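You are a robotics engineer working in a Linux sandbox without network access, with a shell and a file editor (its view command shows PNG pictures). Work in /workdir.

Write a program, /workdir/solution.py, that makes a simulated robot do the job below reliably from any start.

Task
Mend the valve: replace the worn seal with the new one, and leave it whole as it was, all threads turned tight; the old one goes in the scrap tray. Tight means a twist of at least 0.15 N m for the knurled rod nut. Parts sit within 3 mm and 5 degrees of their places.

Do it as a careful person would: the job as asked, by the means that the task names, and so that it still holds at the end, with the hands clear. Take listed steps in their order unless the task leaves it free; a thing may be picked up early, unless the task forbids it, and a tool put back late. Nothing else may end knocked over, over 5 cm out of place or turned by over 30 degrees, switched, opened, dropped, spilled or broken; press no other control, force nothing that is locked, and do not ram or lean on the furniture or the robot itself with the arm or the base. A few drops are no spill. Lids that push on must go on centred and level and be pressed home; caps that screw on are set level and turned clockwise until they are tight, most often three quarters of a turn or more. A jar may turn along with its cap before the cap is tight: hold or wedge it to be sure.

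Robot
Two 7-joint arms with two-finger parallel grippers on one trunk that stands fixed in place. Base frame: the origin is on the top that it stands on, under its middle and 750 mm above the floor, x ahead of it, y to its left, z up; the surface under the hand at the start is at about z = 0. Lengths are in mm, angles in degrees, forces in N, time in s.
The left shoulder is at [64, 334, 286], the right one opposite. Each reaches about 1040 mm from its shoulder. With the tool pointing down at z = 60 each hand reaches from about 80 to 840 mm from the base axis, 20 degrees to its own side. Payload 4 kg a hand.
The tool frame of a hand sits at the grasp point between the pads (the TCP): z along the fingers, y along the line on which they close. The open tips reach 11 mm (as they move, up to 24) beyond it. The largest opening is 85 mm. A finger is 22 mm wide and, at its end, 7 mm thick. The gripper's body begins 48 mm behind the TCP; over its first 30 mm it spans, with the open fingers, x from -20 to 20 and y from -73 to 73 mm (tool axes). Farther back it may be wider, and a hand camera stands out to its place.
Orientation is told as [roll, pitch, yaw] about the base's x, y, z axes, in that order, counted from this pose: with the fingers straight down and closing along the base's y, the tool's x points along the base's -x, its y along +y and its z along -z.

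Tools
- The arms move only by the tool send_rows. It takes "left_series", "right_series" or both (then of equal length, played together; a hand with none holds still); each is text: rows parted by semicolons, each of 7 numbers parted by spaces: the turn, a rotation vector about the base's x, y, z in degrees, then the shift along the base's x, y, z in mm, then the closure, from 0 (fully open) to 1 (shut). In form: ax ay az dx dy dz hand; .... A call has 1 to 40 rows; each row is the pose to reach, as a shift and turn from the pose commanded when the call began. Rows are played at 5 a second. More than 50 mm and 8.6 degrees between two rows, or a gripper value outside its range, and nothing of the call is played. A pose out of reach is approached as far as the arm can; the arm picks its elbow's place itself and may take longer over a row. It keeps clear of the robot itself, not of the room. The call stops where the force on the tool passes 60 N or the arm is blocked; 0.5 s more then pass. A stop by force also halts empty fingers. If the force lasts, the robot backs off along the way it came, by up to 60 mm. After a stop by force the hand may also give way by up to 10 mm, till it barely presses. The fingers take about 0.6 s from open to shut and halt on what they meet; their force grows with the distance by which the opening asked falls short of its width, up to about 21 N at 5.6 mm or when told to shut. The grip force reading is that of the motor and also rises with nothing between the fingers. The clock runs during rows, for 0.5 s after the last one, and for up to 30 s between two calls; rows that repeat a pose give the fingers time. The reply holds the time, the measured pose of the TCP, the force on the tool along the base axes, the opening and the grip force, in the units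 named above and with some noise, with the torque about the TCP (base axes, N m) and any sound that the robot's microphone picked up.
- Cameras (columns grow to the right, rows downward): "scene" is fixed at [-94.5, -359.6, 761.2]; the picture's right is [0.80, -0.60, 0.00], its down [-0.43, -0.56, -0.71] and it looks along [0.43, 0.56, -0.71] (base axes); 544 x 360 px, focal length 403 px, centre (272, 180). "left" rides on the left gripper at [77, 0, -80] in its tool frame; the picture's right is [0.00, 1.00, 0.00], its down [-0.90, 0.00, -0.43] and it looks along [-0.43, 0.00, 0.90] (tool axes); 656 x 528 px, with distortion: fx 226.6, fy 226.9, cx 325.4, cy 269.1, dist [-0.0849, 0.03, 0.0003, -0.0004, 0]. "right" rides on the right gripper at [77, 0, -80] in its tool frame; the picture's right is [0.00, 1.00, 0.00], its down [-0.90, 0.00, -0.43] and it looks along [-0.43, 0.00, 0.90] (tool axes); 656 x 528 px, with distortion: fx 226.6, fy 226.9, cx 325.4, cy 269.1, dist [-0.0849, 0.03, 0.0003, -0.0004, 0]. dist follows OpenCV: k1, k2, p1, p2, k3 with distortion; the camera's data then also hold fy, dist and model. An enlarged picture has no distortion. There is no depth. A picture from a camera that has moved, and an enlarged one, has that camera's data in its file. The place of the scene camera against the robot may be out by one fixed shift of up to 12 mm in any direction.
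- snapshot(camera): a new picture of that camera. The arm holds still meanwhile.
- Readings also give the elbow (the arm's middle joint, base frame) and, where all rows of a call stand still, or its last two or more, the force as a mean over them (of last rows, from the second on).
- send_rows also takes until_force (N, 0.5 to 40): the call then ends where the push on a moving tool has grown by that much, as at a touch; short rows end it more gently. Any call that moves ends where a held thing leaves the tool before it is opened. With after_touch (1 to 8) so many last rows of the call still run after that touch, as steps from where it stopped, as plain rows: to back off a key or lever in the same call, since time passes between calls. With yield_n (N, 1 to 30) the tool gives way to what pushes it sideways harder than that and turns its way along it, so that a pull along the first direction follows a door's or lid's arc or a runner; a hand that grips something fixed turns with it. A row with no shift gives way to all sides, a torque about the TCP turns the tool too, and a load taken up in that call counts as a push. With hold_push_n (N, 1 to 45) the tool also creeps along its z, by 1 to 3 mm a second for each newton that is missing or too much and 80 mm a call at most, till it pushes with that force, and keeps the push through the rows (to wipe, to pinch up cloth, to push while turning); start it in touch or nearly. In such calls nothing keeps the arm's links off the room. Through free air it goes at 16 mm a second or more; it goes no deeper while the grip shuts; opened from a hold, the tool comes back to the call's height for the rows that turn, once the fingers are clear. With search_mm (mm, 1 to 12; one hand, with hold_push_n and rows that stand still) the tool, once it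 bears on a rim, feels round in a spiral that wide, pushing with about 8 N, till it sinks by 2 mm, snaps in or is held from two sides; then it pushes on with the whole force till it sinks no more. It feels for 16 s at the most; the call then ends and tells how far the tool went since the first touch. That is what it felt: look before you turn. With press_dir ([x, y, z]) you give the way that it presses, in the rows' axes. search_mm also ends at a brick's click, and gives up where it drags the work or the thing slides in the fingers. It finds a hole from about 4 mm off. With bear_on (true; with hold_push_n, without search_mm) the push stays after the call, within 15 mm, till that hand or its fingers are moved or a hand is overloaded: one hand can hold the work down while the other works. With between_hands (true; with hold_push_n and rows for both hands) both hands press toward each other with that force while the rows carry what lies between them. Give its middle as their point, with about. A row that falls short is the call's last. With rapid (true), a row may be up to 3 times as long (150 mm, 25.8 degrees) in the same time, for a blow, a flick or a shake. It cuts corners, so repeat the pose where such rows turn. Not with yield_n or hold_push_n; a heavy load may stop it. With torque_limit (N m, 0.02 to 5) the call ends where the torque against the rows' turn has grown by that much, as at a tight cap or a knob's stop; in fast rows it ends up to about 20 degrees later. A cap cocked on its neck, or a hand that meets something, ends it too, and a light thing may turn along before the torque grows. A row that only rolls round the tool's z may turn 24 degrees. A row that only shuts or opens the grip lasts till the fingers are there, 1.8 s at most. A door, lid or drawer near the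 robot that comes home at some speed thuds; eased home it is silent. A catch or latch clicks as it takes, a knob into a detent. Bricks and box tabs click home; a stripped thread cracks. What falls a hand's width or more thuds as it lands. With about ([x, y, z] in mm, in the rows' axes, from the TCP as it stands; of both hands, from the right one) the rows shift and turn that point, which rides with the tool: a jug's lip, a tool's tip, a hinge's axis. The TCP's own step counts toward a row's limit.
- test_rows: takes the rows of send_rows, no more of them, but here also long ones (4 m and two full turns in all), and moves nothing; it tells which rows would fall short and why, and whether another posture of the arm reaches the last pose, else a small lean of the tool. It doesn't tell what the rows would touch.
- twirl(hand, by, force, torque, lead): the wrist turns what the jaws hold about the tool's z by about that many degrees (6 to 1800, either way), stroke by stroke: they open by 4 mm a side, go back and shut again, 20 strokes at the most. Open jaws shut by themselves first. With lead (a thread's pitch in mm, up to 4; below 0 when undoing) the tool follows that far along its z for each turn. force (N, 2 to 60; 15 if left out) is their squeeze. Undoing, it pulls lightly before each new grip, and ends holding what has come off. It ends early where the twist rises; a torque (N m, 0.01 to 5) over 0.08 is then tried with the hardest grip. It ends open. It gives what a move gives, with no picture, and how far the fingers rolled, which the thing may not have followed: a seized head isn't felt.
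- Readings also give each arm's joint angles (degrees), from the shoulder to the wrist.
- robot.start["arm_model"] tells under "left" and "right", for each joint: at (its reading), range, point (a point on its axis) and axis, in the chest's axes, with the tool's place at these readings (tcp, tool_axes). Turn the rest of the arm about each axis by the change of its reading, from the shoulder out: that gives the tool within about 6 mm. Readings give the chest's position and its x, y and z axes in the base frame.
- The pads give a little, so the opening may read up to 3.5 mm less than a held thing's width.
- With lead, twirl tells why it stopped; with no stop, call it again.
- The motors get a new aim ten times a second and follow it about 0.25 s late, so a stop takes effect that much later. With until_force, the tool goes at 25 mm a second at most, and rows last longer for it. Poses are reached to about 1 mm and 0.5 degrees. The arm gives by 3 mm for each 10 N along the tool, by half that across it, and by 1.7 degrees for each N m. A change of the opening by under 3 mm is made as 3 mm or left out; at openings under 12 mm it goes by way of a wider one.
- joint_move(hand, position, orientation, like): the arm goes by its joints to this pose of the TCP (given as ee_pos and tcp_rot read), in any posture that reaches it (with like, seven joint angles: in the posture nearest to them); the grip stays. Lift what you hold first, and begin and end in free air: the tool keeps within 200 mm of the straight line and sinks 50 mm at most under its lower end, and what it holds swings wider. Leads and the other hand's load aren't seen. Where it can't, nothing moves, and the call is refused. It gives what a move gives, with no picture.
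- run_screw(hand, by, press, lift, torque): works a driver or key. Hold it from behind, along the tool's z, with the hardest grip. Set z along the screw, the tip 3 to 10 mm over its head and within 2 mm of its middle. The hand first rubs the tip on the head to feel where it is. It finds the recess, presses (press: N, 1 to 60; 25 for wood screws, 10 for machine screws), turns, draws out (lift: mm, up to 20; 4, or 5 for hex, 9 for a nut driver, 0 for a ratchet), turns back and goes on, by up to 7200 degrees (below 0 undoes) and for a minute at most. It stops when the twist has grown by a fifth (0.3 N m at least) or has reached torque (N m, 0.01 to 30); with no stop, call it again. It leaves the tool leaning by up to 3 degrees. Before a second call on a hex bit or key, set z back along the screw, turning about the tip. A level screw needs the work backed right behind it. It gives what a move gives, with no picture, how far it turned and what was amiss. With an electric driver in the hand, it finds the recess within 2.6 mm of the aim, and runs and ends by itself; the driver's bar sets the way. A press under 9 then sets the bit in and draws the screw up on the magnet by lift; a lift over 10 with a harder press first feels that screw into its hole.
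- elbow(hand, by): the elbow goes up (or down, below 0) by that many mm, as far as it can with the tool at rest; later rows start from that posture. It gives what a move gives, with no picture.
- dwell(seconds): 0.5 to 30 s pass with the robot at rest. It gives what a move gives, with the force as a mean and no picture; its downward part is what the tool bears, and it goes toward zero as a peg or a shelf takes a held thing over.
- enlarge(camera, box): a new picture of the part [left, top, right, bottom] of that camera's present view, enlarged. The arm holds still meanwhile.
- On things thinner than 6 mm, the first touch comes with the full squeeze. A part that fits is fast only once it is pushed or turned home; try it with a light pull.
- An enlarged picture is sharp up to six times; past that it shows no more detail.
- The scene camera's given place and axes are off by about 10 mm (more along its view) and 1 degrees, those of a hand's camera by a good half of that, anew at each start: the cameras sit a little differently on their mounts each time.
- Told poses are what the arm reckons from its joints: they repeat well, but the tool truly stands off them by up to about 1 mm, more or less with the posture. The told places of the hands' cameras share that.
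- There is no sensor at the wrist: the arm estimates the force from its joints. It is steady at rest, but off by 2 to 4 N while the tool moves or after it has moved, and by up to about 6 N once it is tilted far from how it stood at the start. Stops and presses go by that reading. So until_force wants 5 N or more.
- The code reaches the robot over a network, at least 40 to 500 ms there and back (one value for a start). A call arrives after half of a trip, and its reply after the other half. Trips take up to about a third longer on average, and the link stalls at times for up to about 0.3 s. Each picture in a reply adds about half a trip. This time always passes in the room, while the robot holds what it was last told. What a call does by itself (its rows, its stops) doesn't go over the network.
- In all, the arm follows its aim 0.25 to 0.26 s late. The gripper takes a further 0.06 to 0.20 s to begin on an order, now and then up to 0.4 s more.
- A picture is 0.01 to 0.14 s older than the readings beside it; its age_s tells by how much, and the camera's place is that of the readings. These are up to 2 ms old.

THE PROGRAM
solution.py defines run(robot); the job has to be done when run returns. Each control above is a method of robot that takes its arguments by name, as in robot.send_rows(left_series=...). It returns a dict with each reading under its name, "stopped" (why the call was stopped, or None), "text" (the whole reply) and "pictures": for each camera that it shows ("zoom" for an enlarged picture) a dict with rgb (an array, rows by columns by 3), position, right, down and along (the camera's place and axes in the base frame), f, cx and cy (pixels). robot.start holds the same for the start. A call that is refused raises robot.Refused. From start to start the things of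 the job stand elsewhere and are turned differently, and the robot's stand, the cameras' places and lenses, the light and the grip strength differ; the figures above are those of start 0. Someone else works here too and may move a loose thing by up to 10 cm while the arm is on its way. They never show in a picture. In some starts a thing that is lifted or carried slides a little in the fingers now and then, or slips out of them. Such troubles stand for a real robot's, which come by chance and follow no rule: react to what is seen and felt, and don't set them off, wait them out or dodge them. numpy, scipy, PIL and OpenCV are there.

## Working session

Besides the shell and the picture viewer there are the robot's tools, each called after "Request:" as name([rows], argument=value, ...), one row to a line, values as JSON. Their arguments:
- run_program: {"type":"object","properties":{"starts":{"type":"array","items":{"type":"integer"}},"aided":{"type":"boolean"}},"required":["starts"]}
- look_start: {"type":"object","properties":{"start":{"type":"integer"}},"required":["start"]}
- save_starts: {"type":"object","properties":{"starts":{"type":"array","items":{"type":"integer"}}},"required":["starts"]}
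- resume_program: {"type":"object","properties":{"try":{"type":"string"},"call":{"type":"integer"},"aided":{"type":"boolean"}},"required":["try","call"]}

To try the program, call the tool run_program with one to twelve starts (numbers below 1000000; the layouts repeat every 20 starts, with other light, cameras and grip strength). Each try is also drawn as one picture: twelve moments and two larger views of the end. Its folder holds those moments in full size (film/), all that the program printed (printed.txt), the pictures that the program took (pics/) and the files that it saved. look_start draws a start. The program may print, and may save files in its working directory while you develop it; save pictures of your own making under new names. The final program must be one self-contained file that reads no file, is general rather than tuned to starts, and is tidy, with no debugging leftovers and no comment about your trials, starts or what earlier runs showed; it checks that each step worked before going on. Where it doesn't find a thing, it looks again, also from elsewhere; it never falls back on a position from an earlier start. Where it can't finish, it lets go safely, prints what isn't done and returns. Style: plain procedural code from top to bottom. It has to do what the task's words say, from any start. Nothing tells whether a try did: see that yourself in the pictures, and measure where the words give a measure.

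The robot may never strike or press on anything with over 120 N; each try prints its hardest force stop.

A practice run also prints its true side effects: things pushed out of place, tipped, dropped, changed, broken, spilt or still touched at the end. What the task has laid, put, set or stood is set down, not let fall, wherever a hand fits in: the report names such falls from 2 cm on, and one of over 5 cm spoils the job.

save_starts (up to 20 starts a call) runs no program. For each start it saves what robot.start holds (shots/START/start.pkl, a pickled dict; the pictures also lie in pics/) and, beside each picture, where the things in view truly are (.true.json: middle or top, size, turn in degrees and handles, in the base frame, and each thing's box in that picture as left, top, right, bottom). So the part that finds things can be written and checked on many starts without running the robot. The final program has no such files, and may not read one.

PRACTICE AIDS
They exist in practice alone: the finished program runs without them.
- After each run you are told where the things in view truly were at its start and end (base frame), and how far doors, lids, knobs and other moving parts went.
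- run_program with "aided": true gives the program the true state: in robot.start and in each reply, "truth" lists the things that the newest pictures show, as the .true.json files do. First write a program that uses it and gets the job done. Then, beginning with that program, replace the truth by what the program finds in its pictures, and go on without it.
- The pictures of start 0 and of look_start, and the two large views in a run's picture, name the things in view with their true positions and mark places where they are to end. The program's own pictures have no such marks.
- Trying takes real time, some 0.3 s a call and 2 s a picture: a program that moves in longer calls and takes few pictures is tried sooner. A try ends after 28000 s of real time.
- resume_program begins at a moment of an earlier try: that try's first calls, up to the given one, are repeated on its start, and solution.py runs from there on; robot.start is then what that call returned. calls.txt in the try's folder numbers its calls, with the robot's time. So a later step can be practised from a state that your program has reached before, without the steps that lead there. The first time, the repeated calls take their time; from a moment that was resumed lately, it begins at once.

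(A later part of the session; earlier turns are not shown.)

```bash
cd /workdir && cat src/e_room.py src/f_arm.py
```

```text
# ---------------------------------------------------------------- the room

def floor_points(spacing):
    xs, ys = np.arange(AREA[0], AREA[1] + 1, spacing), np.arange(AREA[2], AREA[3] + 1, spacing)
    return np.stack([*np.meshgrid(xs, ys, indexing="ij"), np.zeros((len(xs), len(ys)))], -1)


def covered(pose, length, width, margin=0.0):
    """The map's cells within margin of a rectangle."""
    outside = np.abs(carry_points(np.linalg.inv(upright(pose[:3, 3], heading(pose))), floor_points(CELL))[..., :2])
    return np.linalg.norm((outside - [length / 2, width / 2]).clip(0), axis=-1) <= margin


def opaque(views, points):
    """Tells for a layer of points over the map's cells whether no picture shows the mat through them."""
    taken = True
    for view in views:
        if "open" not in view:
            view["open"] = cv2.distanceTransform(coloured(view, "mat").astype(np.uint8), cv2.DIST_L2, 3)
        depth = (points - view["pose"][:3, 3]) @ view["pose"][:3, 2]
        taken &= sample(view["open"], project(view, points)) * depth / view["focal"][0] < 0.6 * CELL
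    return taken


def before_mat(view, points, mat):
    """Tells for points whether the camera sees them in front of cells that are known to be mat."""
    eye = view["pose"][:3, 3]
    behind = eye + (points - eye) * eye[2] / (eye[2] - points[..., 2:])
    return (height_at(mat, behind) > 0.9) & (past_fingers(view, points) > 0.5)


def carve(job, views):
    """Heights of what stands on the table beside the job's own things. Space is free where a picture shows the mat
    through it; above free mat it counts as taken only where a picture shows something hiding mat there."""
    floor = floor_points(CELL)
    solid = (floor[..., 0] > 20) & ~covered(np.eye(4), 0, 0, 110)
    for hand in HANDS:
        solid &= ~covered(frame([*job.shoulder[hand], 0]), 0, 0, 90)
    for name, pose in job.where.items():
        solid &= ~covered(pose, *THINGS[name].size[:2], 15 + THINGS[name].size[2] / 4)
    tops, standing = np.zeros(solid.shape), solid & opaque(views, floor + 12 * Z)
    mat = np.pad(~ndimage.binary_dilation(standing, iterations=2)[1:-1, 1:-1], 1).astype(float)
    for z in np.arange(12.0, 320.0, 14.0):
        solid &= opaque(views, floor + z * Z)
        hiding = np.any([before_mat(view, floor + z * Z, mat) for view in views], 0)
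        tops[solid & (standing | hiding)] = z + 14.0
        solid = ndimage.binary_dilation(solid, np.ones((3, 3)))
    return tops


def map_room(job):
    floor = floor_points(CELL)
    job.room = carve(job, survey_views(job))
    if "valve" in job.where:
        away = np.linalg.norm(floor[..., :2] - job.where["valve"][:2, 3], axis=-1)
        job.room = np.minimum(job.room, 60 + 2 * (away - 110).clip(0))
    robot_parts = [(np.eye(4), 0, 0, 50, 100), (np.eye(4), 150, 56, 0, 135), (np.eye(4), 0, 0, 25, 700)]
    robot_parts += [(frame([*job.shoulder[hand], 0]), 0, 0, 55, 700) for hand in HANDS]
    for pose, length, width, margin, height in robot_parts:
        job.room = np.maximum(job.room, height * covered(pose, length, width, margin))


def boxes_of(name, pose):
    """A thing as boxes that stand on the table: pose, length, width and height."""
    return [(at_height(pose @ frame([x, y, 0]), 0), length, width, pose[2, 3] + height)
            for x, y, length, width, height in THINGS[name].boxes]


def boxes(job, without=None):
    poses = {**job.where, **{name: seat_of(job, name) for name in job.inside if "valve" in job.where}}
    return [box for name, pose in poses.items() if name != without for box in boxes_of(name, pose)]


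def heights(job, without=None):
    """The room's map with the job's things where they are now."""
    tops = [height * covered(pose, length, width, 4) for pose, length, width, height in boxes(job, without)]
    return np.max([job.room, *tops], 0)


def gap(obstacles, points):
    """How far the nearest of the points is from boxes; below zero inside one."""
    outside = np.array([np.abs((points - pose[:3, 3]) @ pose[:3, :3]) - [length / 2, width / 2, height]
                        for pose, length, width, height in obstacles])
    return (np.linalg.norm(outside.clip(0), axis=-1) + outside.max(-1).clip(None, 0)).min()


def seat_of(job, name):
    return job.where["valve"] @ frame(THINGS[name].seat)


def footing(job, point):
    """The height of what a part lies on at a point: the tray's floor, the valve's plate or the mat."""
    for name, level in (("tray", TRAY_FLOOR), ("valve", PLATE)):
        if name in job.where:
            inside = np.abs(carry_points(np.linalg.inv(job.where[name]), point)) < THINGS[name].size / 2
            if inside[:2].all():
                return level
    return 0.0


def slopes(tops):
    """The map with a steep slope round everything, so that room to the side counts like room above."""
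    away = np.linalg.norm(np.mgrid[-3:4, -3:4], axis=0) * CELL
    return ndimage.grey_dilation(np.where(tops > 0, tops, -100.0), footprint=away < 3.3 * CELL,
                                 structure=-4 * (away - CELL).clip(0), mode="nearest")


def height_at(tops, points):
    cells = (points[..., :2] - [AREA[0], AREA[2]]) / CELL
    return ndimage.map_coordinates(tops, np.moveaxis(cells, -1, 0), order=1, mode="nearest")


def hand_points(opening):
    """Points on the underside of a hand: finger tips, fingers, knuckles, camera, body and wrist."""
    half = opening / 2
    fingers = [[x, side * y, z] for side in (-1, 1) for x in (-11, -4, 4, 11)
               for y, z in ((half, -24), (half + 7, -24), (half + 10, -12), (half + 22, 0), (half + 26, 12))]
    layers = [(-20, 20, 73, 25), (-105, -40, 25, 58), (-45, 45, 45, 80)]
    layers += [(-55, 55, 60, z) for z in range(120, 241, 40)] + [(-65, 65, 95, z) for z in range(280, 401, 40)]
    return np.array(fingers + [[x, y, z] for near, far, half, z in layers
                               for x in np.linspace(near, far, 6) for y in np.linspace(-half, half, 9)])


def laden_points(job, hand):
    """The points of a hand as it is now, and of what it holds."""
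    points = hand_points(job.now[hand + "_gripper_width"])
    return np.vstack([points, carry_points(job.grip, THINGS[job.held].solid[::7, 0])]) if job.held else points


def clearance(ground, pose, points):
    placed = carry_points(pose, points)
    return (placed[:, 2] - height_at(ground, placed)).min()


def likely_places(job, views, name, last=None):
    """Places where the pictures agree on a patch of the thing's colour and size with mat round it, likeliest first.
    What the fingers or the rest of the room hide does not count."""
    item, spacing = THINGS[name], 4.0
    floor = floor_points(spacing)
    points = floor + min(0.7 * item.size[2], 20.0) * Z
    shown, mat, seen = np.zeros((3, *floor.shape[:2]), np.float32)
    for view in views:
        pixels, rays = project(view, points), np.linspace(points, (points + view["pose"][:3, 3]) / 2, 16)
        in_sight = past_fingers(view, points) * (rays[..., 2] > height_at(job.room, rays)).all(0)
        shown += in_sight * sample(coloured(view, item.colour), pixels)
        mat += in_sight * sample(coloured(view, "mat"), pixels)
        seen += in_sight
    radius = np.sqrt(item.size[0] * item.size[1]) / 2 / spacing
    core, whole, beside = (ndimage.gaussian_filter(layer / (seen + 0.3), width * radius, mode="constant")
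                           for layer, width in ((shown, 0.5), (shown, 1.8), (mat, 1.8)))
    score = (core - whole) * (beside + 0.1)
    peaks = (score == ndimage.maximum_filter(score, int(2 * radius) + 3)) & (score > 0.03)
    if last is not None:
        score /= 1 + (np.linalg.norm(floor[..., :2] - last[:2], axis=-1) / 150) ** 2
    return floor[peaks][np.argsort(-score[peaks])]
# ---------------------------------------------------------------- moving the hands

def ask(job, control, **arguments):
    try:
        reply = getattr(job.robot, control)(**arguments)
    except job.robot.Refused as refusal:
        raise Mishap(f"{control} was refused: {refusal}")
    job.now.update(reply)
    return reply


def measured(job, hand):
    return frame(job.now[hand + "_ee_pos"], Rotation.from_euler("xyz", job.now[hand + "_tcp_rot"], True).as_matrix())


def polar(job, hand, point):
    """Distance from the shoulder, and the hand's yaw there when its wrist is in the middle of its range."""
    x, y = point[:2] - job.shoulder[hand]
    return np.hypot(x, y), 180.0 + np.degrees(np.arctan2(y, x))


def wrist_of(pose):
    return carry_points(pose, WRIST * Z)


def twist_of(job, hand, pose):
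    return wrap(heading(pose) - polar(job, hand, wrist_of(pose))[1])


def hand_pose(job, hand, point, twist=0.0):
    return upright(point, polar(job, hand, np.asarray(point))[1] + twist)


def reaches(job, hand, point, margin=0.0):
    return REACH[0] + margin <= polar(job, hand, point)[0] <= REACH[1] - margin


def within_reach(job, hand, point):
    """The point, or one near it, that keeps off the other arm and that the hand reaches at any height."""
    for each in sorted(HANDS, key=lambda each: each == hand):
        radius = polar(job, each, point)[0]
        wanted = np.clip(radius, REACH[0] + 20, REACH[1] - 130) if each == hand else max(radius, 220)
        point = np.r_[job.shoulder[each] + wanted / radius * (point[:2] - job.shoulder[each]), point[2]]
    return point


def raised(job, hand, pose, z):
    """The pose at a height, or as near below it as the wrist allows so far from the shoulder."""
    out = polar(job, hand, wrist_of(pose))[0] - 275
    return at_height(pose, min(z, 100 + np.sqrt(max(420 ** 2 - out ** 2, 50 ** 2))))


def arm_has_room(job, hand, pose, ground):
    """Tells whether the arm is clear of everything, with its elbow up or swung out to where the hand leans."""
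    shoulder, wrist = np.r_[job.shoulder[hand], SHOULDER_HEIGHT], wrist_of(pose)
    span = np.linalg.norm(wrist - shoulder)
    line, along = (wrist - shoulder) / span, min(UPPER_ARM, (span ** 2 + UPPER_ARM ** 2 - FOREARM ** 2) / (2 * span))
    outs = np.cross(line, np.cross(np.linspace(Z, 1.2 * pose[:3, 2] - 0.2 * Z, 4), line))
    outs *= np.sqrt(UPPER_ARM ** 2 - along ** 2) / np.linalg.norm(outs, axis=1, keepdims=True)
    elbows = shoulder + along * line + outs
    limbs = np.vstack([np.linspace(shoulder, elbows, 13), np.linspace(elbows, wrist, 9)])
    limbs = limbs[np.linalg.norm(limbs[..., :2] - job.shoulder[hand], axis=-1) > 140][:, None]
    return clearance(ground, np.eye(4), np.vstack(limbs + 30 * np.array([X, -X, Y, -Y]) - 50 * Z)) > 0


def series(job, hand, poses):
    """Poses as the rows of a call, by the name of their argument."""
    start, rows, spin = job.aim[hand], [], np.zeros(3)
    for pose in poses:
        before, spin = spin, Rotation.from_matrix(pose[:3, :3] @ start[:3, :3].T).as_rotvec(degrees=True)
        if spin @ before < -90 ** 2:
            spin *= 1 - 360 / np.linalg.norm(spin)
        rows.append(" ".join(f"{v:.3f}" for v in (*spin, *(pose[:3, 3] - start[:3, 3]), 1 - job.opening[hand] / 85)))
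    return {hand + "_series": "; ".join(rows)}


def play(job, hand, poses, **options):
    """Sends poses as rows and keeps track of the pose that the arm is aiming at. Tells whether it was stopped."""
    reply = ask(job, "send_rows", **series(job, hand, poses), **options)
    if "on the row's line" in reply["text"] and "until_force" in options:
        job.aim[hand] = at_height(poses[-1], measured(job, hand)[2, 3])
    elif reply["stopped"] or "hold_push_n" in options or "out of reach" in reply["text"]:
        job.aim[hand] = measured(job, hand)
    else:
        job.aim[hand] = poses[-1]
    if "out of reach" in reply["text"]:
        raise Mishap(f"the {hand} hand fell short of its goal")
    if reply["stopped"] and ("left the tool" in reply["stopped"] or not options):
        raise Mishap(f"the {hand} hand stopped: {reply['stopped']}")
    return bool(reply["stopped"])


def set_jaws(job, hand, opening):
    job.opening[hand] = opening
    play(job, hand, [job.aim[hand]] * 3)


def route(job, hand, start, goal):
    """Poses from start to goal. The wrist goes along an arc round the shoulder and turns within its range."""
    ends = []
    for pose in (start, goal):
        lean = Rotation.from_matrix(turn(Z, -heading(pose)) @ pose[:3, :3]).as_rotvec(degrees=True)
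        ends.append(np.r_[polar(job, hand, wrist_of(pose)), pose[2, 3], twist_of(job, hand, pose), lean])
    change = ends[1] - ends[0]
    length = np.linalg.norm([change[0], np.radians(change[1]) * max(ends[0][0], ends[1][0]), change[2]])
    spin = abs(change[1] + change[3]) + np.linalg.norm(change[4:])
    swing = WRIST * np.radians(np.linalg.norm(change[4:]) + spin * np.sqrt(1 - min(start[2, 2], goal[2, 2], 1) ** 2))
    poses = []
    for radius, yaw, z, twist, *lean in np.linspace(*ends, int(max((length + swing) / 35, spin / 8)) + 2)[1:]:
        axes = turn(Z, yaw + twist) @ turn(lean, 1.0)
        poses.append(frame([*(job.shoulder[hand] - (radius * turn(Z, yaw) @ X + WRIST * axes[:, 2])[:2]), z], axes))
    return poses


def glide(job, hand, goal):
    """Moves through free air. What the arm then reads corrects the tracked aim, a little or, if far off, wholly."""
    poses = route(job, hand, job.aim[hand], goal) + [goal]
    for first in range(0, len(poses), 40):
        play(job, hand, poses[first:first + 40])
    error = measured(job, hand)[:3, 3] - goal[:3, 3]
    spin = Rotation.from_matrix(measured(job, hand)[:3, :3] @ goal[:3, :3].T).as_rotvec(degrees=True)
    job.aim[hand] = twisted(goal, np.eye(3), np.r_[error, spin] * np.where(np.abs(np.r_[error, spin]) > 1.2, 1.0, 0.25))


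def feel_to(job, hand, z, force, step):
    """Goes straight up or down to a height, or until it touches. Tells whether it touched."""
    start = job.aim[hand]
    count = min(39, int(abs(z - start[2, 3]) / step) + 1)
    levels = [*np.linspace(start[2, 3], z, count + 1)[1:], z]
    return play(job, hand, [at_height(start, level) for level in levels], until_force=force)


def free_level(job, hand, start, goal, ground):
    """The lowest height at which the hand and its load pass from above start to above goal."""
    points = laden_points(job, hand)
    way = [at_height(start, 0)] + route(job, hand, at_height(start, 0), at_height(goal, 0))
    return min(HIGH, 15 - min(clearance(ground, pose, points) for pose in way))


def way_over(job, hand, goal):
    """The poses by which the hand gets up and across everything to above a goal. Far from the shoulder it does not
    get high, so it draws in first where it has to. A load stays low beside the robot's trunk, unless that failed."""
    stops, tops = [job.aim[hand], goal], heights(job)
    ground = slopes(tops * (tops < HIGH) if job.held and job.tries % 2 == 0 else tops)
    needed = free_level(job, hand, *stops, ground)
    if any(raised(job, hand, pose, needed)[2, 3] < needed for pose in stops):
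        stops[1:1] = [frame(within_reach(job, hand, wrist_of(pose)) - wrist_of(pose)) @ pose for pose in stops]
        needed = max(needed, free_level(job, hand, *stops[1:3], ground))
    return [raised(job, hand, pose, max(needed, stops[0][2, 3], goal[2, 3])) for pose in stops]


def travel(job, hand, goal):
    """Rises as far as the way needs, goes across and comes down at the goal, while the other hand stands aside."""
    for other in HANDS:
        if other != hand:
            stand_aside(job, other)
    *stops, above = way_over(job, hand, goal)
    for stop in stops:
        if np.linalg.norm((stop - job.aim[hand])[:3, 3]) > 3:
            glide(job, hand, stop)
    glide(job, hand, above)
    low = min(above[2, 3], max(goal[2, 3], free_level(job, hand, goal, goal, slopes(heights(job)))))
    if above[2, 3] > low + 0.1:
        glide(job, hand, at_height(goal, low))
    if low > goal[2, 3] + 0.1 and feel_to(job, hand, goal[2, 3], 10, 5):
        raise Mishap(f"something is in the way of the {hand} hand")


def can_travel(job, hand, goal):
    """Tells whether the arm gets to a goal from above, and up from it again."""
    poses = [job.aim[hand], *way_over(job, hand, at_height(goal, goal[2, 3] + 50)), goal, raised(job, hand, goal, 200)]
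    way = [pose for start, end in zip(poses, poses[1:]) for pose in route(job, hand, start, end)]
    way, ground = way[::-(len(way) // 40 + 1)][::-1], slopes(heights(job))
    return (all(pose[2, 2] > 0.8 or arm_has_room(job, hand, pose, ground) for pose in way)
            and "every row is in reach" in ask(job, "test_rows", **series(job, hand, way))["text"])


def rise(job, hand):
    """Goes straight up and then, if need be, to where it can point down from above everything."""
    start = job.aim[hand]
    leaning = start[2, 2] < 0.99
    if not leaning or start[2, 3] < 140:
        glide(job, hand, raised(job, hand, start, 200 if leaning else HIGH))
    if leaning or job.aim[hand][2, 3] < HIGH - 10:
        nearer = within_reach(job, hand, np.r_[start[:2, 3], HIGH])
        glide(job, hand, hand_pose(job, hand, nearer, twist_of(job, hand, start)))


def straighten(job, hand, point):
    """Goes up and then, by its joints, to a point high over the table, with the elbow up and the wrist at ease."""
    rise(job, hand)
    goal = hand_pose(job, hand, np.r_[point, HIGH])
    bearing = polar(job, hand, goal[:3, 3])[1] - 180
    ask(job, "joint_move", hand=hand, position=goal[:3, 3].tolist(), orientation=[0, 0, float(heading(goal))],
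        like=[float(bearing if hand == "right" else -bearing), 10, 0, 100, 0, 70, 0])
    job.aim[hand] = goal


def stand_aside(job, hand):
    aside = job.shoulder[hand] + [310, np.copysign(170, job.shoulder[hand][1])]
    if np.linalg.norm(job.aim[hand][:3, 3] - [*aside, HIGH]) > 10:
        straighten(job, hand, aside)


def clear_hands(job):
    for hand in HANDS:
        rise(job, hand)
    for hand in HANDS:
        stand_aside(job, hand)
```

```bash
cd /workdir && cat src/g_find.py src/i_run.py
```

```text
# ---------------------------------------------------------------- finding things

def survey_views(job):
    return [make_view(job, *shot) for shot in job.survey]


def survey(job):
    """Pictures of the whole table from high above, by both hands."""
    job.survey = []
    for hand in sorted(HANDS, key=lambda hand: hand == job.main):
        side = np.sign(job.shoulder[hand][1])
        for x, y in ((370, 520), (480, 330), (520, 40), (300, 60), (170, -40)):
            travel(job, hand, hand_pose(job, hand, [x, side * y, HIGH]))
            job.survey.append((hand, measured(job, hand), ask(job, "snapshot", camera=hand)["pictures"][hand]))


def close_up(job, hand, centre, radius):
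    """An enlarged picture of what lies within radius of a point."""
    pose = measured(job, hand)
    view = make_view(job, hand, pose, job.robot.start["pictures"][hand])
    size = np.array(view["rgb"].shape[1::-1])
    half = size * np.clip(radius * pixels_per_mm(view, centre) / size[1], 1 / 12, 1 / 2)
    middle = np.clip(project(view, centre), half, size - half)
    box = np.r_[middle - half, middle + half].round().astype(int).tolist()
    return make_view(job, hand, pose, ask(job, "enlarge", camera=hand, box=box)["pictures"]["zoom"])


def view_of(job, hand, item, pose, spans):
    middle = item.shape[:, 0].mean(0)
    radius = np.linalg.norm(item.shape[:, 0] - middle, axis=1).max() + max(spans[:3]) + 4
    return close_up(job, hand, carry_points(pose, middle), radius)


def has_colour(view, colour, points):
    return sample(coloured(view, colour, True), project(view, points)[None]).mean() > 0.4


def look(job, hand, name, pose, spans, axes=np.eye(3), grain=1.2, hidden=False):
    """The thing's pose if a close-up shows it within spans of the given pose, else None. In the valve or in the
    fingers it is partly hidden, and cannot be mistaken for something else."""
    item = THINGS[name]
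    view = view_of(job, hand, item, pose, spans)
    pose, quality = fit_shape(view, item.shape, pose, spans, axes, grain)
    if hidden:
        return pose if quality > 0.45 else None
    return pose if quality > 0.7 and has_colour(view, item.colour, carry_points(pose, item.face)) else None


def hand_for(job, point):
    """The main hand if it reaches the point, else the other."""
    return max(HANDS, key=lambda hand: (reaches(job, hand, point), hand == job.main))


def viewpoint(job, hand, place, offset, twist):
    """The hand's pose at an offset from a place on the table, in its own axes, or as near to that as it reaches."""
    point = carry_points(hand_pose(job, hand, np.r_[place[:2], 0], twist), offset)
    return hand_pose(job, hand, within_reach(job, hand, point), twist)


def on_bare_mat(view, points):
    """The share of points that the picture shows on bare mat, whose tint is the same in light and shade."""
    if "bare" not in view:
        light = np.log(cv2.GaussianBlur(view["rgb"], (0, 0), 1.1) + 8.0)
        tint = light[..., 1] - light[..., 0]
        usual = np.median(np.append(tint[coloured(view, "mat") > 0], 0.5))
        view["bare"] = (np.abs(tint - usual) < 0.12 * usual).astype(np.float32)
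    return sample(view["bare"], project(view, points)[None]).mean()


def likeness(views, item, pose):
    """How well a part at a pose accounts for pictures: by its colour, its edges, no mat inside it and its mark."""
    rims = item.solid[item.solid[:, 2, :2].any(1) & ~item.solid[:, 3].any(1)]
    if not has_colour(views[0], item.colour, carry_points(pose, 0.7 * rims[:, 0] + 0.3 * item.holds[0])):
        return 0.0
    inside = carry_points(pose, rims[:, 0] - rims[:, 2])
    score = np.mean([match(view, item.solid, pose) - on_bare_mat(view, inside) for view in views])
    if item.mark and abs(pose[2, 2]) > 0.75:
        diameter, end = item.mark
        rings = np.vstack([ring(diameter, item.size[2] * Z, 1), ring(diameter, 0 * Z, -1)])
        score -= 0.3 * ((match(views[-1], rings, pose) > 0.27) != (end * pose[2, 2] > 0))
    return score


def recognise(views, item, expected, span):
    """The pose that fits pictures of a part best, however it lies within span of where it is expected, and its
    likeness. Of poses that look alike it is the one nearest to the expected. The first picture is from straight
    above; a second one tells a lean and a height."""
    solid, grain, fits = moved(item.solid, -item.holds[0]), max(1.5, span / 8), []
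    for tilt, spin, yaw in itertools.product(TILTS, (0,) if item.round else (0, 90), (0, 90, 180, 270)):
        level = tilt % 180 == 0
        if (item.either_way and tilt > 90) or (level and spin + yaw > (0 if item.round else 90)):
            continue
        axes = turn(Z, yaw) @ turn(Y, tilt) @ turn(Z, spin)
        pose = frame(expected[:3, 3] - (solid[:, 0] @ axes[2]).min() * Z, axes)
        spans = [span, span, 0, 0, 0, 0 if level and item.round else 45]
        pose = search_shape(views[0], solid, pose, np.eye(3), spans, grain)
        fits.append((refine_shape(views, solid, pose, np.eye(3), [0, 1, 5], grain), 0.0))
        if len(views) > 1:
            pose = search_shape(views[1], solid, pose, np.eye(3), [0, 0, 30, 0, 0, 0], grain)
        fits.append((refine_shape(views, solid, pose, np.eye(3), range(6), grain), 0.08))
    fits = [(pose @ upright(-item.holds[0], 180 * (pose[:3, 0] @ expected[:3, 0] < 0)),
             doubt + 0.02 * (1 - pose[:3, 2] @ expected[:3, 2])) for pose, doubt in fits]
    return max(((pose, likeness(views, item, pose) - doubt) for pose, doubt in fits), key=lambda fit: fit[1])


def blank_out(job, view, name):
    """Wipes the edges of look-alikes whose places are known out of a picture."""
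    for other, pose in {**{nut: seat_of(job, nut) for nut in NUTS if nut in job.inside}, **job.where}.items():
        item = THINGS[other]
        if item.round and item.colour == THINGS[name].colour:
            top = carry_points(pose, item.size[2] * Z)
            radius = np.clip((item.size[0] / 2 + 1.5) * pixels_per_mm(view, top), 0, 500)
            cv2.circle(edge_field(view), project(view, top).astype(int).tolist(), int(radius), 0, -1)
    return view


def examine(job, name, place, aside=0):
    """Looks at a place from high above. Gives the thing's pose that fits best there, and its likeness. A part that
    may have fallen is looked at from nearer as well; a fit that is sunk in the valve is only the valve's own shape."""
    hand, item = hand_for(job, place), THINGS[name]
    span = 15 + item.size[0] / 4
    travel(job, hand, viewpoint(job, hand, place, (77, 0, HIGH), aside))
    view = view_of(job, hand, item, frame(place), [span])
    if not (item.seat and name in job.lost):
        spans = [span, span, 0 if hand in job.calibrated else 8, 0, 0, 0 if item.round else 90]
        pose, quality = fit_shape(view, item.shape, frame(place), spans, grain=span / 15)
        return at_height(pose, 0), quality * has_colour(view, item.colour, carry_points(pose, item.face))

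    def resting(point):
        return frame([*point[:2], max(place[2], footing(job, point))], job.lost[name][:3, :3])

    blank_out(job, view, name)
    pose, score = max((recognise([view], item, resting(place), span / k) for k in (1, 2.5)), key=lambda fit: fit[1])
    if score < 0.4:
        return pose, score
    expected, ground, valve = resting(carry_points(pose, item.holds[0])), slopes(heights(job)), job.where["valve"]
    goals = [viewpoint(job, hand, expected[:3, 3], (0, 0, LOOK + place[2]), twist + aside) for twist in (0, -90, 90)]
    goals = [at_height(goal, max(goal[2, 3], free_level(job, hand, goal, goal, ground))) for goal in goals]
    travel(job, hand, min(goals, key=lambda goal: 3 * goal[2, 3] - distance(goal @ job.mount[hand], valve)))
    nearer = view_of(job, hand, item, frame(expected[:3, 3]), [20])
    pose, score = recognise([view, blank_out(job, nearer, name)], item, expected, 8)
    sunk = gap(boxes_of("valve", valve), carry_points(pose, item.solid[:, 0])) < -8
    return pose, 0.0 if sunk else score


def views_round(job, place):
    """Pictures of a place from high above, from three sides."""
    hand, views = hand_for(job, place), []
    for twist in (-90, 0, 90):
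        travel(job, hand, viewpoint(job, hand, place, HIGH * Z, twist))
        picture = ask(job, "snapshot", camera=hand)["pictures"][hand]
        views.append(make_view(job, hand, measured(job, hand), picture))
    return views


def worth_a_look(job, place, ruled_out):
    """Tells whether a place is near enough to a hand, and neither on the robot, on a known thing nor ruled out."""
    taken = [(np.zeros(2), 70)] + [(job.shoulder[hand], 60) for hand in HANDS] + [(old[:2], 15) for old in ruled_out]
    taken += [(pose[:2, 3], 15) for name, pose in job.where.items() if name != "tray"]
    return (any(reaches(job, hand, place, -110) for hand in HANDS)
            and all(np.linalg.norm(place[:2] - centre) > radius for centre, radius in taken))


def find(job, name):
    """Gives a thing's pose. It is sought near where it was lost or by the survey at hand, and then by new surveys."""
    last, seat, ruled_out = job.lost[name][:3, 3] if name in job.lost else None, THINGS[name].seat, []
    for attempt in range(3):
        if attempt:
            survey(job)
        views = survey_views(job) if attempt or last is None else views_round(job, last)
        places = [place for place in likely_places(job, views, name, last) if worth_a_look(job, place, ruled_out)][:8]
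        if seat and name in job.lost:
            places[1:1] = carry_points(job.where["valve"], [[x, 0, seat[2] + 25] for x in (0, 26, -26)])
        best, needed = None, 0.65
        for place in places:
            try:
                pose, score = examine(job, name, place, (0, 25, -25)[(attempt + job.tries) % 3])
            except FAILURES:
                clear_hands(job)
                continue
            if score < 0.5:
                ruled_out.append(place)
            if score > needed and job.room[covered(pose, 0, 0, 25)].min(initial=40) < 40:
                best, needed = pose, score
            if needed > 0.78:
                break
        if best is not None:
            return best
    raise Mishap(f"the {name} is not to be found")


def calibrate(job, hand):
    """Looks at the valve from all round. Only one mount of the camera and one valve pose agree with all the views."""
    valve, nuts = job.where["valve"], [[26, 0, 104], [-26, 0, 104]]
    sights = []
    for offset, twist in (((0, 60, 260), 0), ((0, -60, 260), 0), ((50, 0, 260), -90), ((0, 0, 146), -TWIST),
                          ((0, 0, 146), -40), ((0, 0, 146), 40), ((0, 0, 146), TWIST), ((0, 0, 260), 90)):
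        travel(job, hand, viewpoint(job, hand, valve[:3, 3], offset, twist))
        view = close_up(job, hand, carry_points(valve, 100 * Z), 55)
        pose, quality = fit_shape(view, VALVE, valve, [20, 20, 14, 0, 0, 2], grain=1.8)
        if quality > 0.7:
            sights.append((view, project(view, carry_points(pose, nuts))))

    def misfit(guess):
        points = carry_points(upright([*guess[6:8], 0], guess[8]), nuts)
        change = frame(guess[:3], turn(guess[3:6], 1.0))
        errors = [(project(dict(view, pose=view["pose"] @ change), points) - pixels) / pixels_per_mm(view, points[0])
                  for view, pixels in sights]
        return np.r_[np.ravel(errors) / 0.2, guess[:3] / 5, guess[3:6] / 0.6]

    if len(sights) >= 6:
        result = least_squares(misfit, np.r_[np.zeros(6), valve[:2, 3], heading(valve)], loss="soft_l1")
        if np.median(np.abs(result.fun)) < 1.5:
            job.mount[hand] = job.mount[hand] @ frame(result.x[:3], turn(result.x[3:6], 1.0))
            job.where["valve"] = upright([*result.x[6:8], 0], result.x[8])
            job.calibrated.add(hand)
            return
    raise Mishap(f"the {hand} camera's views of the valve don't agree")
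# ---------------------------------------------------------------- the job

APART = ("first nut", "second nut", "cover", "piston", "barrel", "worn seal")
TOGETHER = ("new seal", "barrel", "piston", "cover", "first nut", "second nut")


def begin(robot):
    job = SimpleNamespace(robot=robot, now=dict(robot.start), main="left", held=None, holder=None, grip=None,
                          where={}, lost={}, inside=set(APART), tries=0, tried=[], survey=[],
                          room=None, aim={}, opening={}, mount={}, gain={}, shoulder={}, calibrated=set())
    for hand in HANDS:
        picture = robot.start["pictures"][hand]
        axes = Rotation.from_matrix(np.array([picture["right"], picture["down"], picture["along"]]).T).as_matrix()
        job.aim[hand], job.opening[hand] = measured(job, hand), 85
        job.mount[hand] = np.linalg.inv(job.aim[hand]) @ frame(picture["position"], axes)
        job.gain[hand] = colour_gain(picture)
        job.shoulder[hand] = np.add(robot.start["arm_model"][hand]["point"][0], robot.start["chest position"])[:2]
    return job


def get_ready(job, _):
    """Finds the valve, the tray and the new seal, chooses the hand that does the work and calibrates the cameras."""
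    job.where, job.room = {}, np.zeros(floor_points(CELL).shape[:2])
    clear_hands(job)
    survey(job)
    for name in ("valve", "tray", "new seal"):
        job.where[name] = find(job, name)
    map_room(job)
    valve, tray, seal = (job.where[name][:3, 3] for name in ("valve", "tray", "new seal"))
    job.main = max(HANDS, key=lambda hand: (reaches(job, hand, valve, 30), reaches(job, hand, tray, 15),
                                            reaches(job, hand, seal, 15), polar(job, hand, valve)[0]))
    for hand in sorted(HANDS, key=lambda hand: hand == job.main):
        calibrate(job, hand)
    for name in ("tray", "new seal"):
        pose, quality = examine(job, name, job.where[name][:3, 3])
        if quality < 0.7:
            raise Mishap(f"the {name} is not where it was")
        job.where[name] = pose
    map_room(job)


def take_off(job, name):
    if name in job.inside:
        (unscrew if name.endswith("nut") else draw_off)(job, name)
        park(job, job.main, [job.main])


def scrap(job, name):
    """Sets the worn seal down in the tray, with whichever hand reaches it."""
    tray = job.where["tray"]
    hand = hand_for(job, tray[:3, 3])
    if name in job.where and footing(job, job.where[name][:3, 3]) == TRAY_FLOOR:
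        return
    if name in job.inside:
        draw_off(job, name)
        if hand != job.main:
            park(job, job.main, HANDS)
    if not job.held:
        fetch(job, hand, name)
    travel(job, hand, at_height(hand_at(job, hand, name, tray, 0, (90, 270)), LOOK))
    seen = look(job, hand, "tray", tray, [15, 15, 0, 0, 0, 9], grain=2)
    if seen is None:
        lose(job, "tray", tray, "is not where it was")
    job.where["tray"] = seen
    set_down(job, hand, hand_at(job, hand, name, at_height(seen, TRAY_FLOOR), 0, (90, 270)))
    place = job.where.pop(name)
    if look(job, hand, "tray", seen, [15, 15, 0, 0, 0, 9], grain=2) is None:
        job.lost[name] = place
        lose(job, "tray", seen, "is not where it was")
    if look(job, hand, name, place, [15, 15, 0, 0, 0, 0], hidden=True) is None:
        lose(job, name, place, "does not show in the tray")


def put_on(job, name):
    if name in job.inside:
        travel(job, job.main, at_height(over_seat(job, name), LOOK))
        if height_in_valve(job, name, 3, 6) > SEATED:
            take_off(job, name)
    if name.endswith("nut"):
        if name not in job.inside:
            start_nut(job, name)
        tighten(job, name)
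    elif name not in job.inside:
        insert(job, name)
    height = height_in_valve(job, name, 0, 6)
    if height > SEATED:
        raise Mishap(f"the {name} sits {height:.1f} mm above its seat")


def recover(job):
    """Frees the hands after a mishap and finds again whatever is not where it should be."""
    free_hands(job)
    for name in sorted(job.lost, key=lambda name: name != "tray"):
        if name == "tray":
            job.where[name] = find(job, name)
        elif not (distance(job.lost[name], seat_of(job, name)) < 15 and in_seat(job, name)):
            put_right(job, name)
        del job.lost[name]


def attempt(job, step, name):
    """Does a step, and again after each mishap. Tells whether it is done."""
    for job.tries in range(10):
        try:
            if job.tries:
                recover(job)
            step(job, name)
            return True
        except FAILURES as mishap:
            print(f"Mishap: {mishap}.")
    return False


def run(robot):
    job = begin(robot)
    steps = [(get_ready, "things")] + [(take_off, name) for name in APART[:-1]] + [(scrap, APART[-1])]
    steps += [(put_on, name) for name in TOGETHER]
    while steps and attempt(job, *steps[0]):
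        steps.pop(0)
    for job.tries in range(3):
        try:
            free_hands(job)
            break
        except FAILURES as mishap:
            print(f"The hands are not clear: {mishap}.")
    if steps:
        print("Not done: " + "; ".join(f"{step.__name__.replace('_', ' ')} the {name}" for step, name in steps) + ".")
    else:
        print("The valve is mended, its nuts are tight and the worn seal is in the scrap tray.")
```

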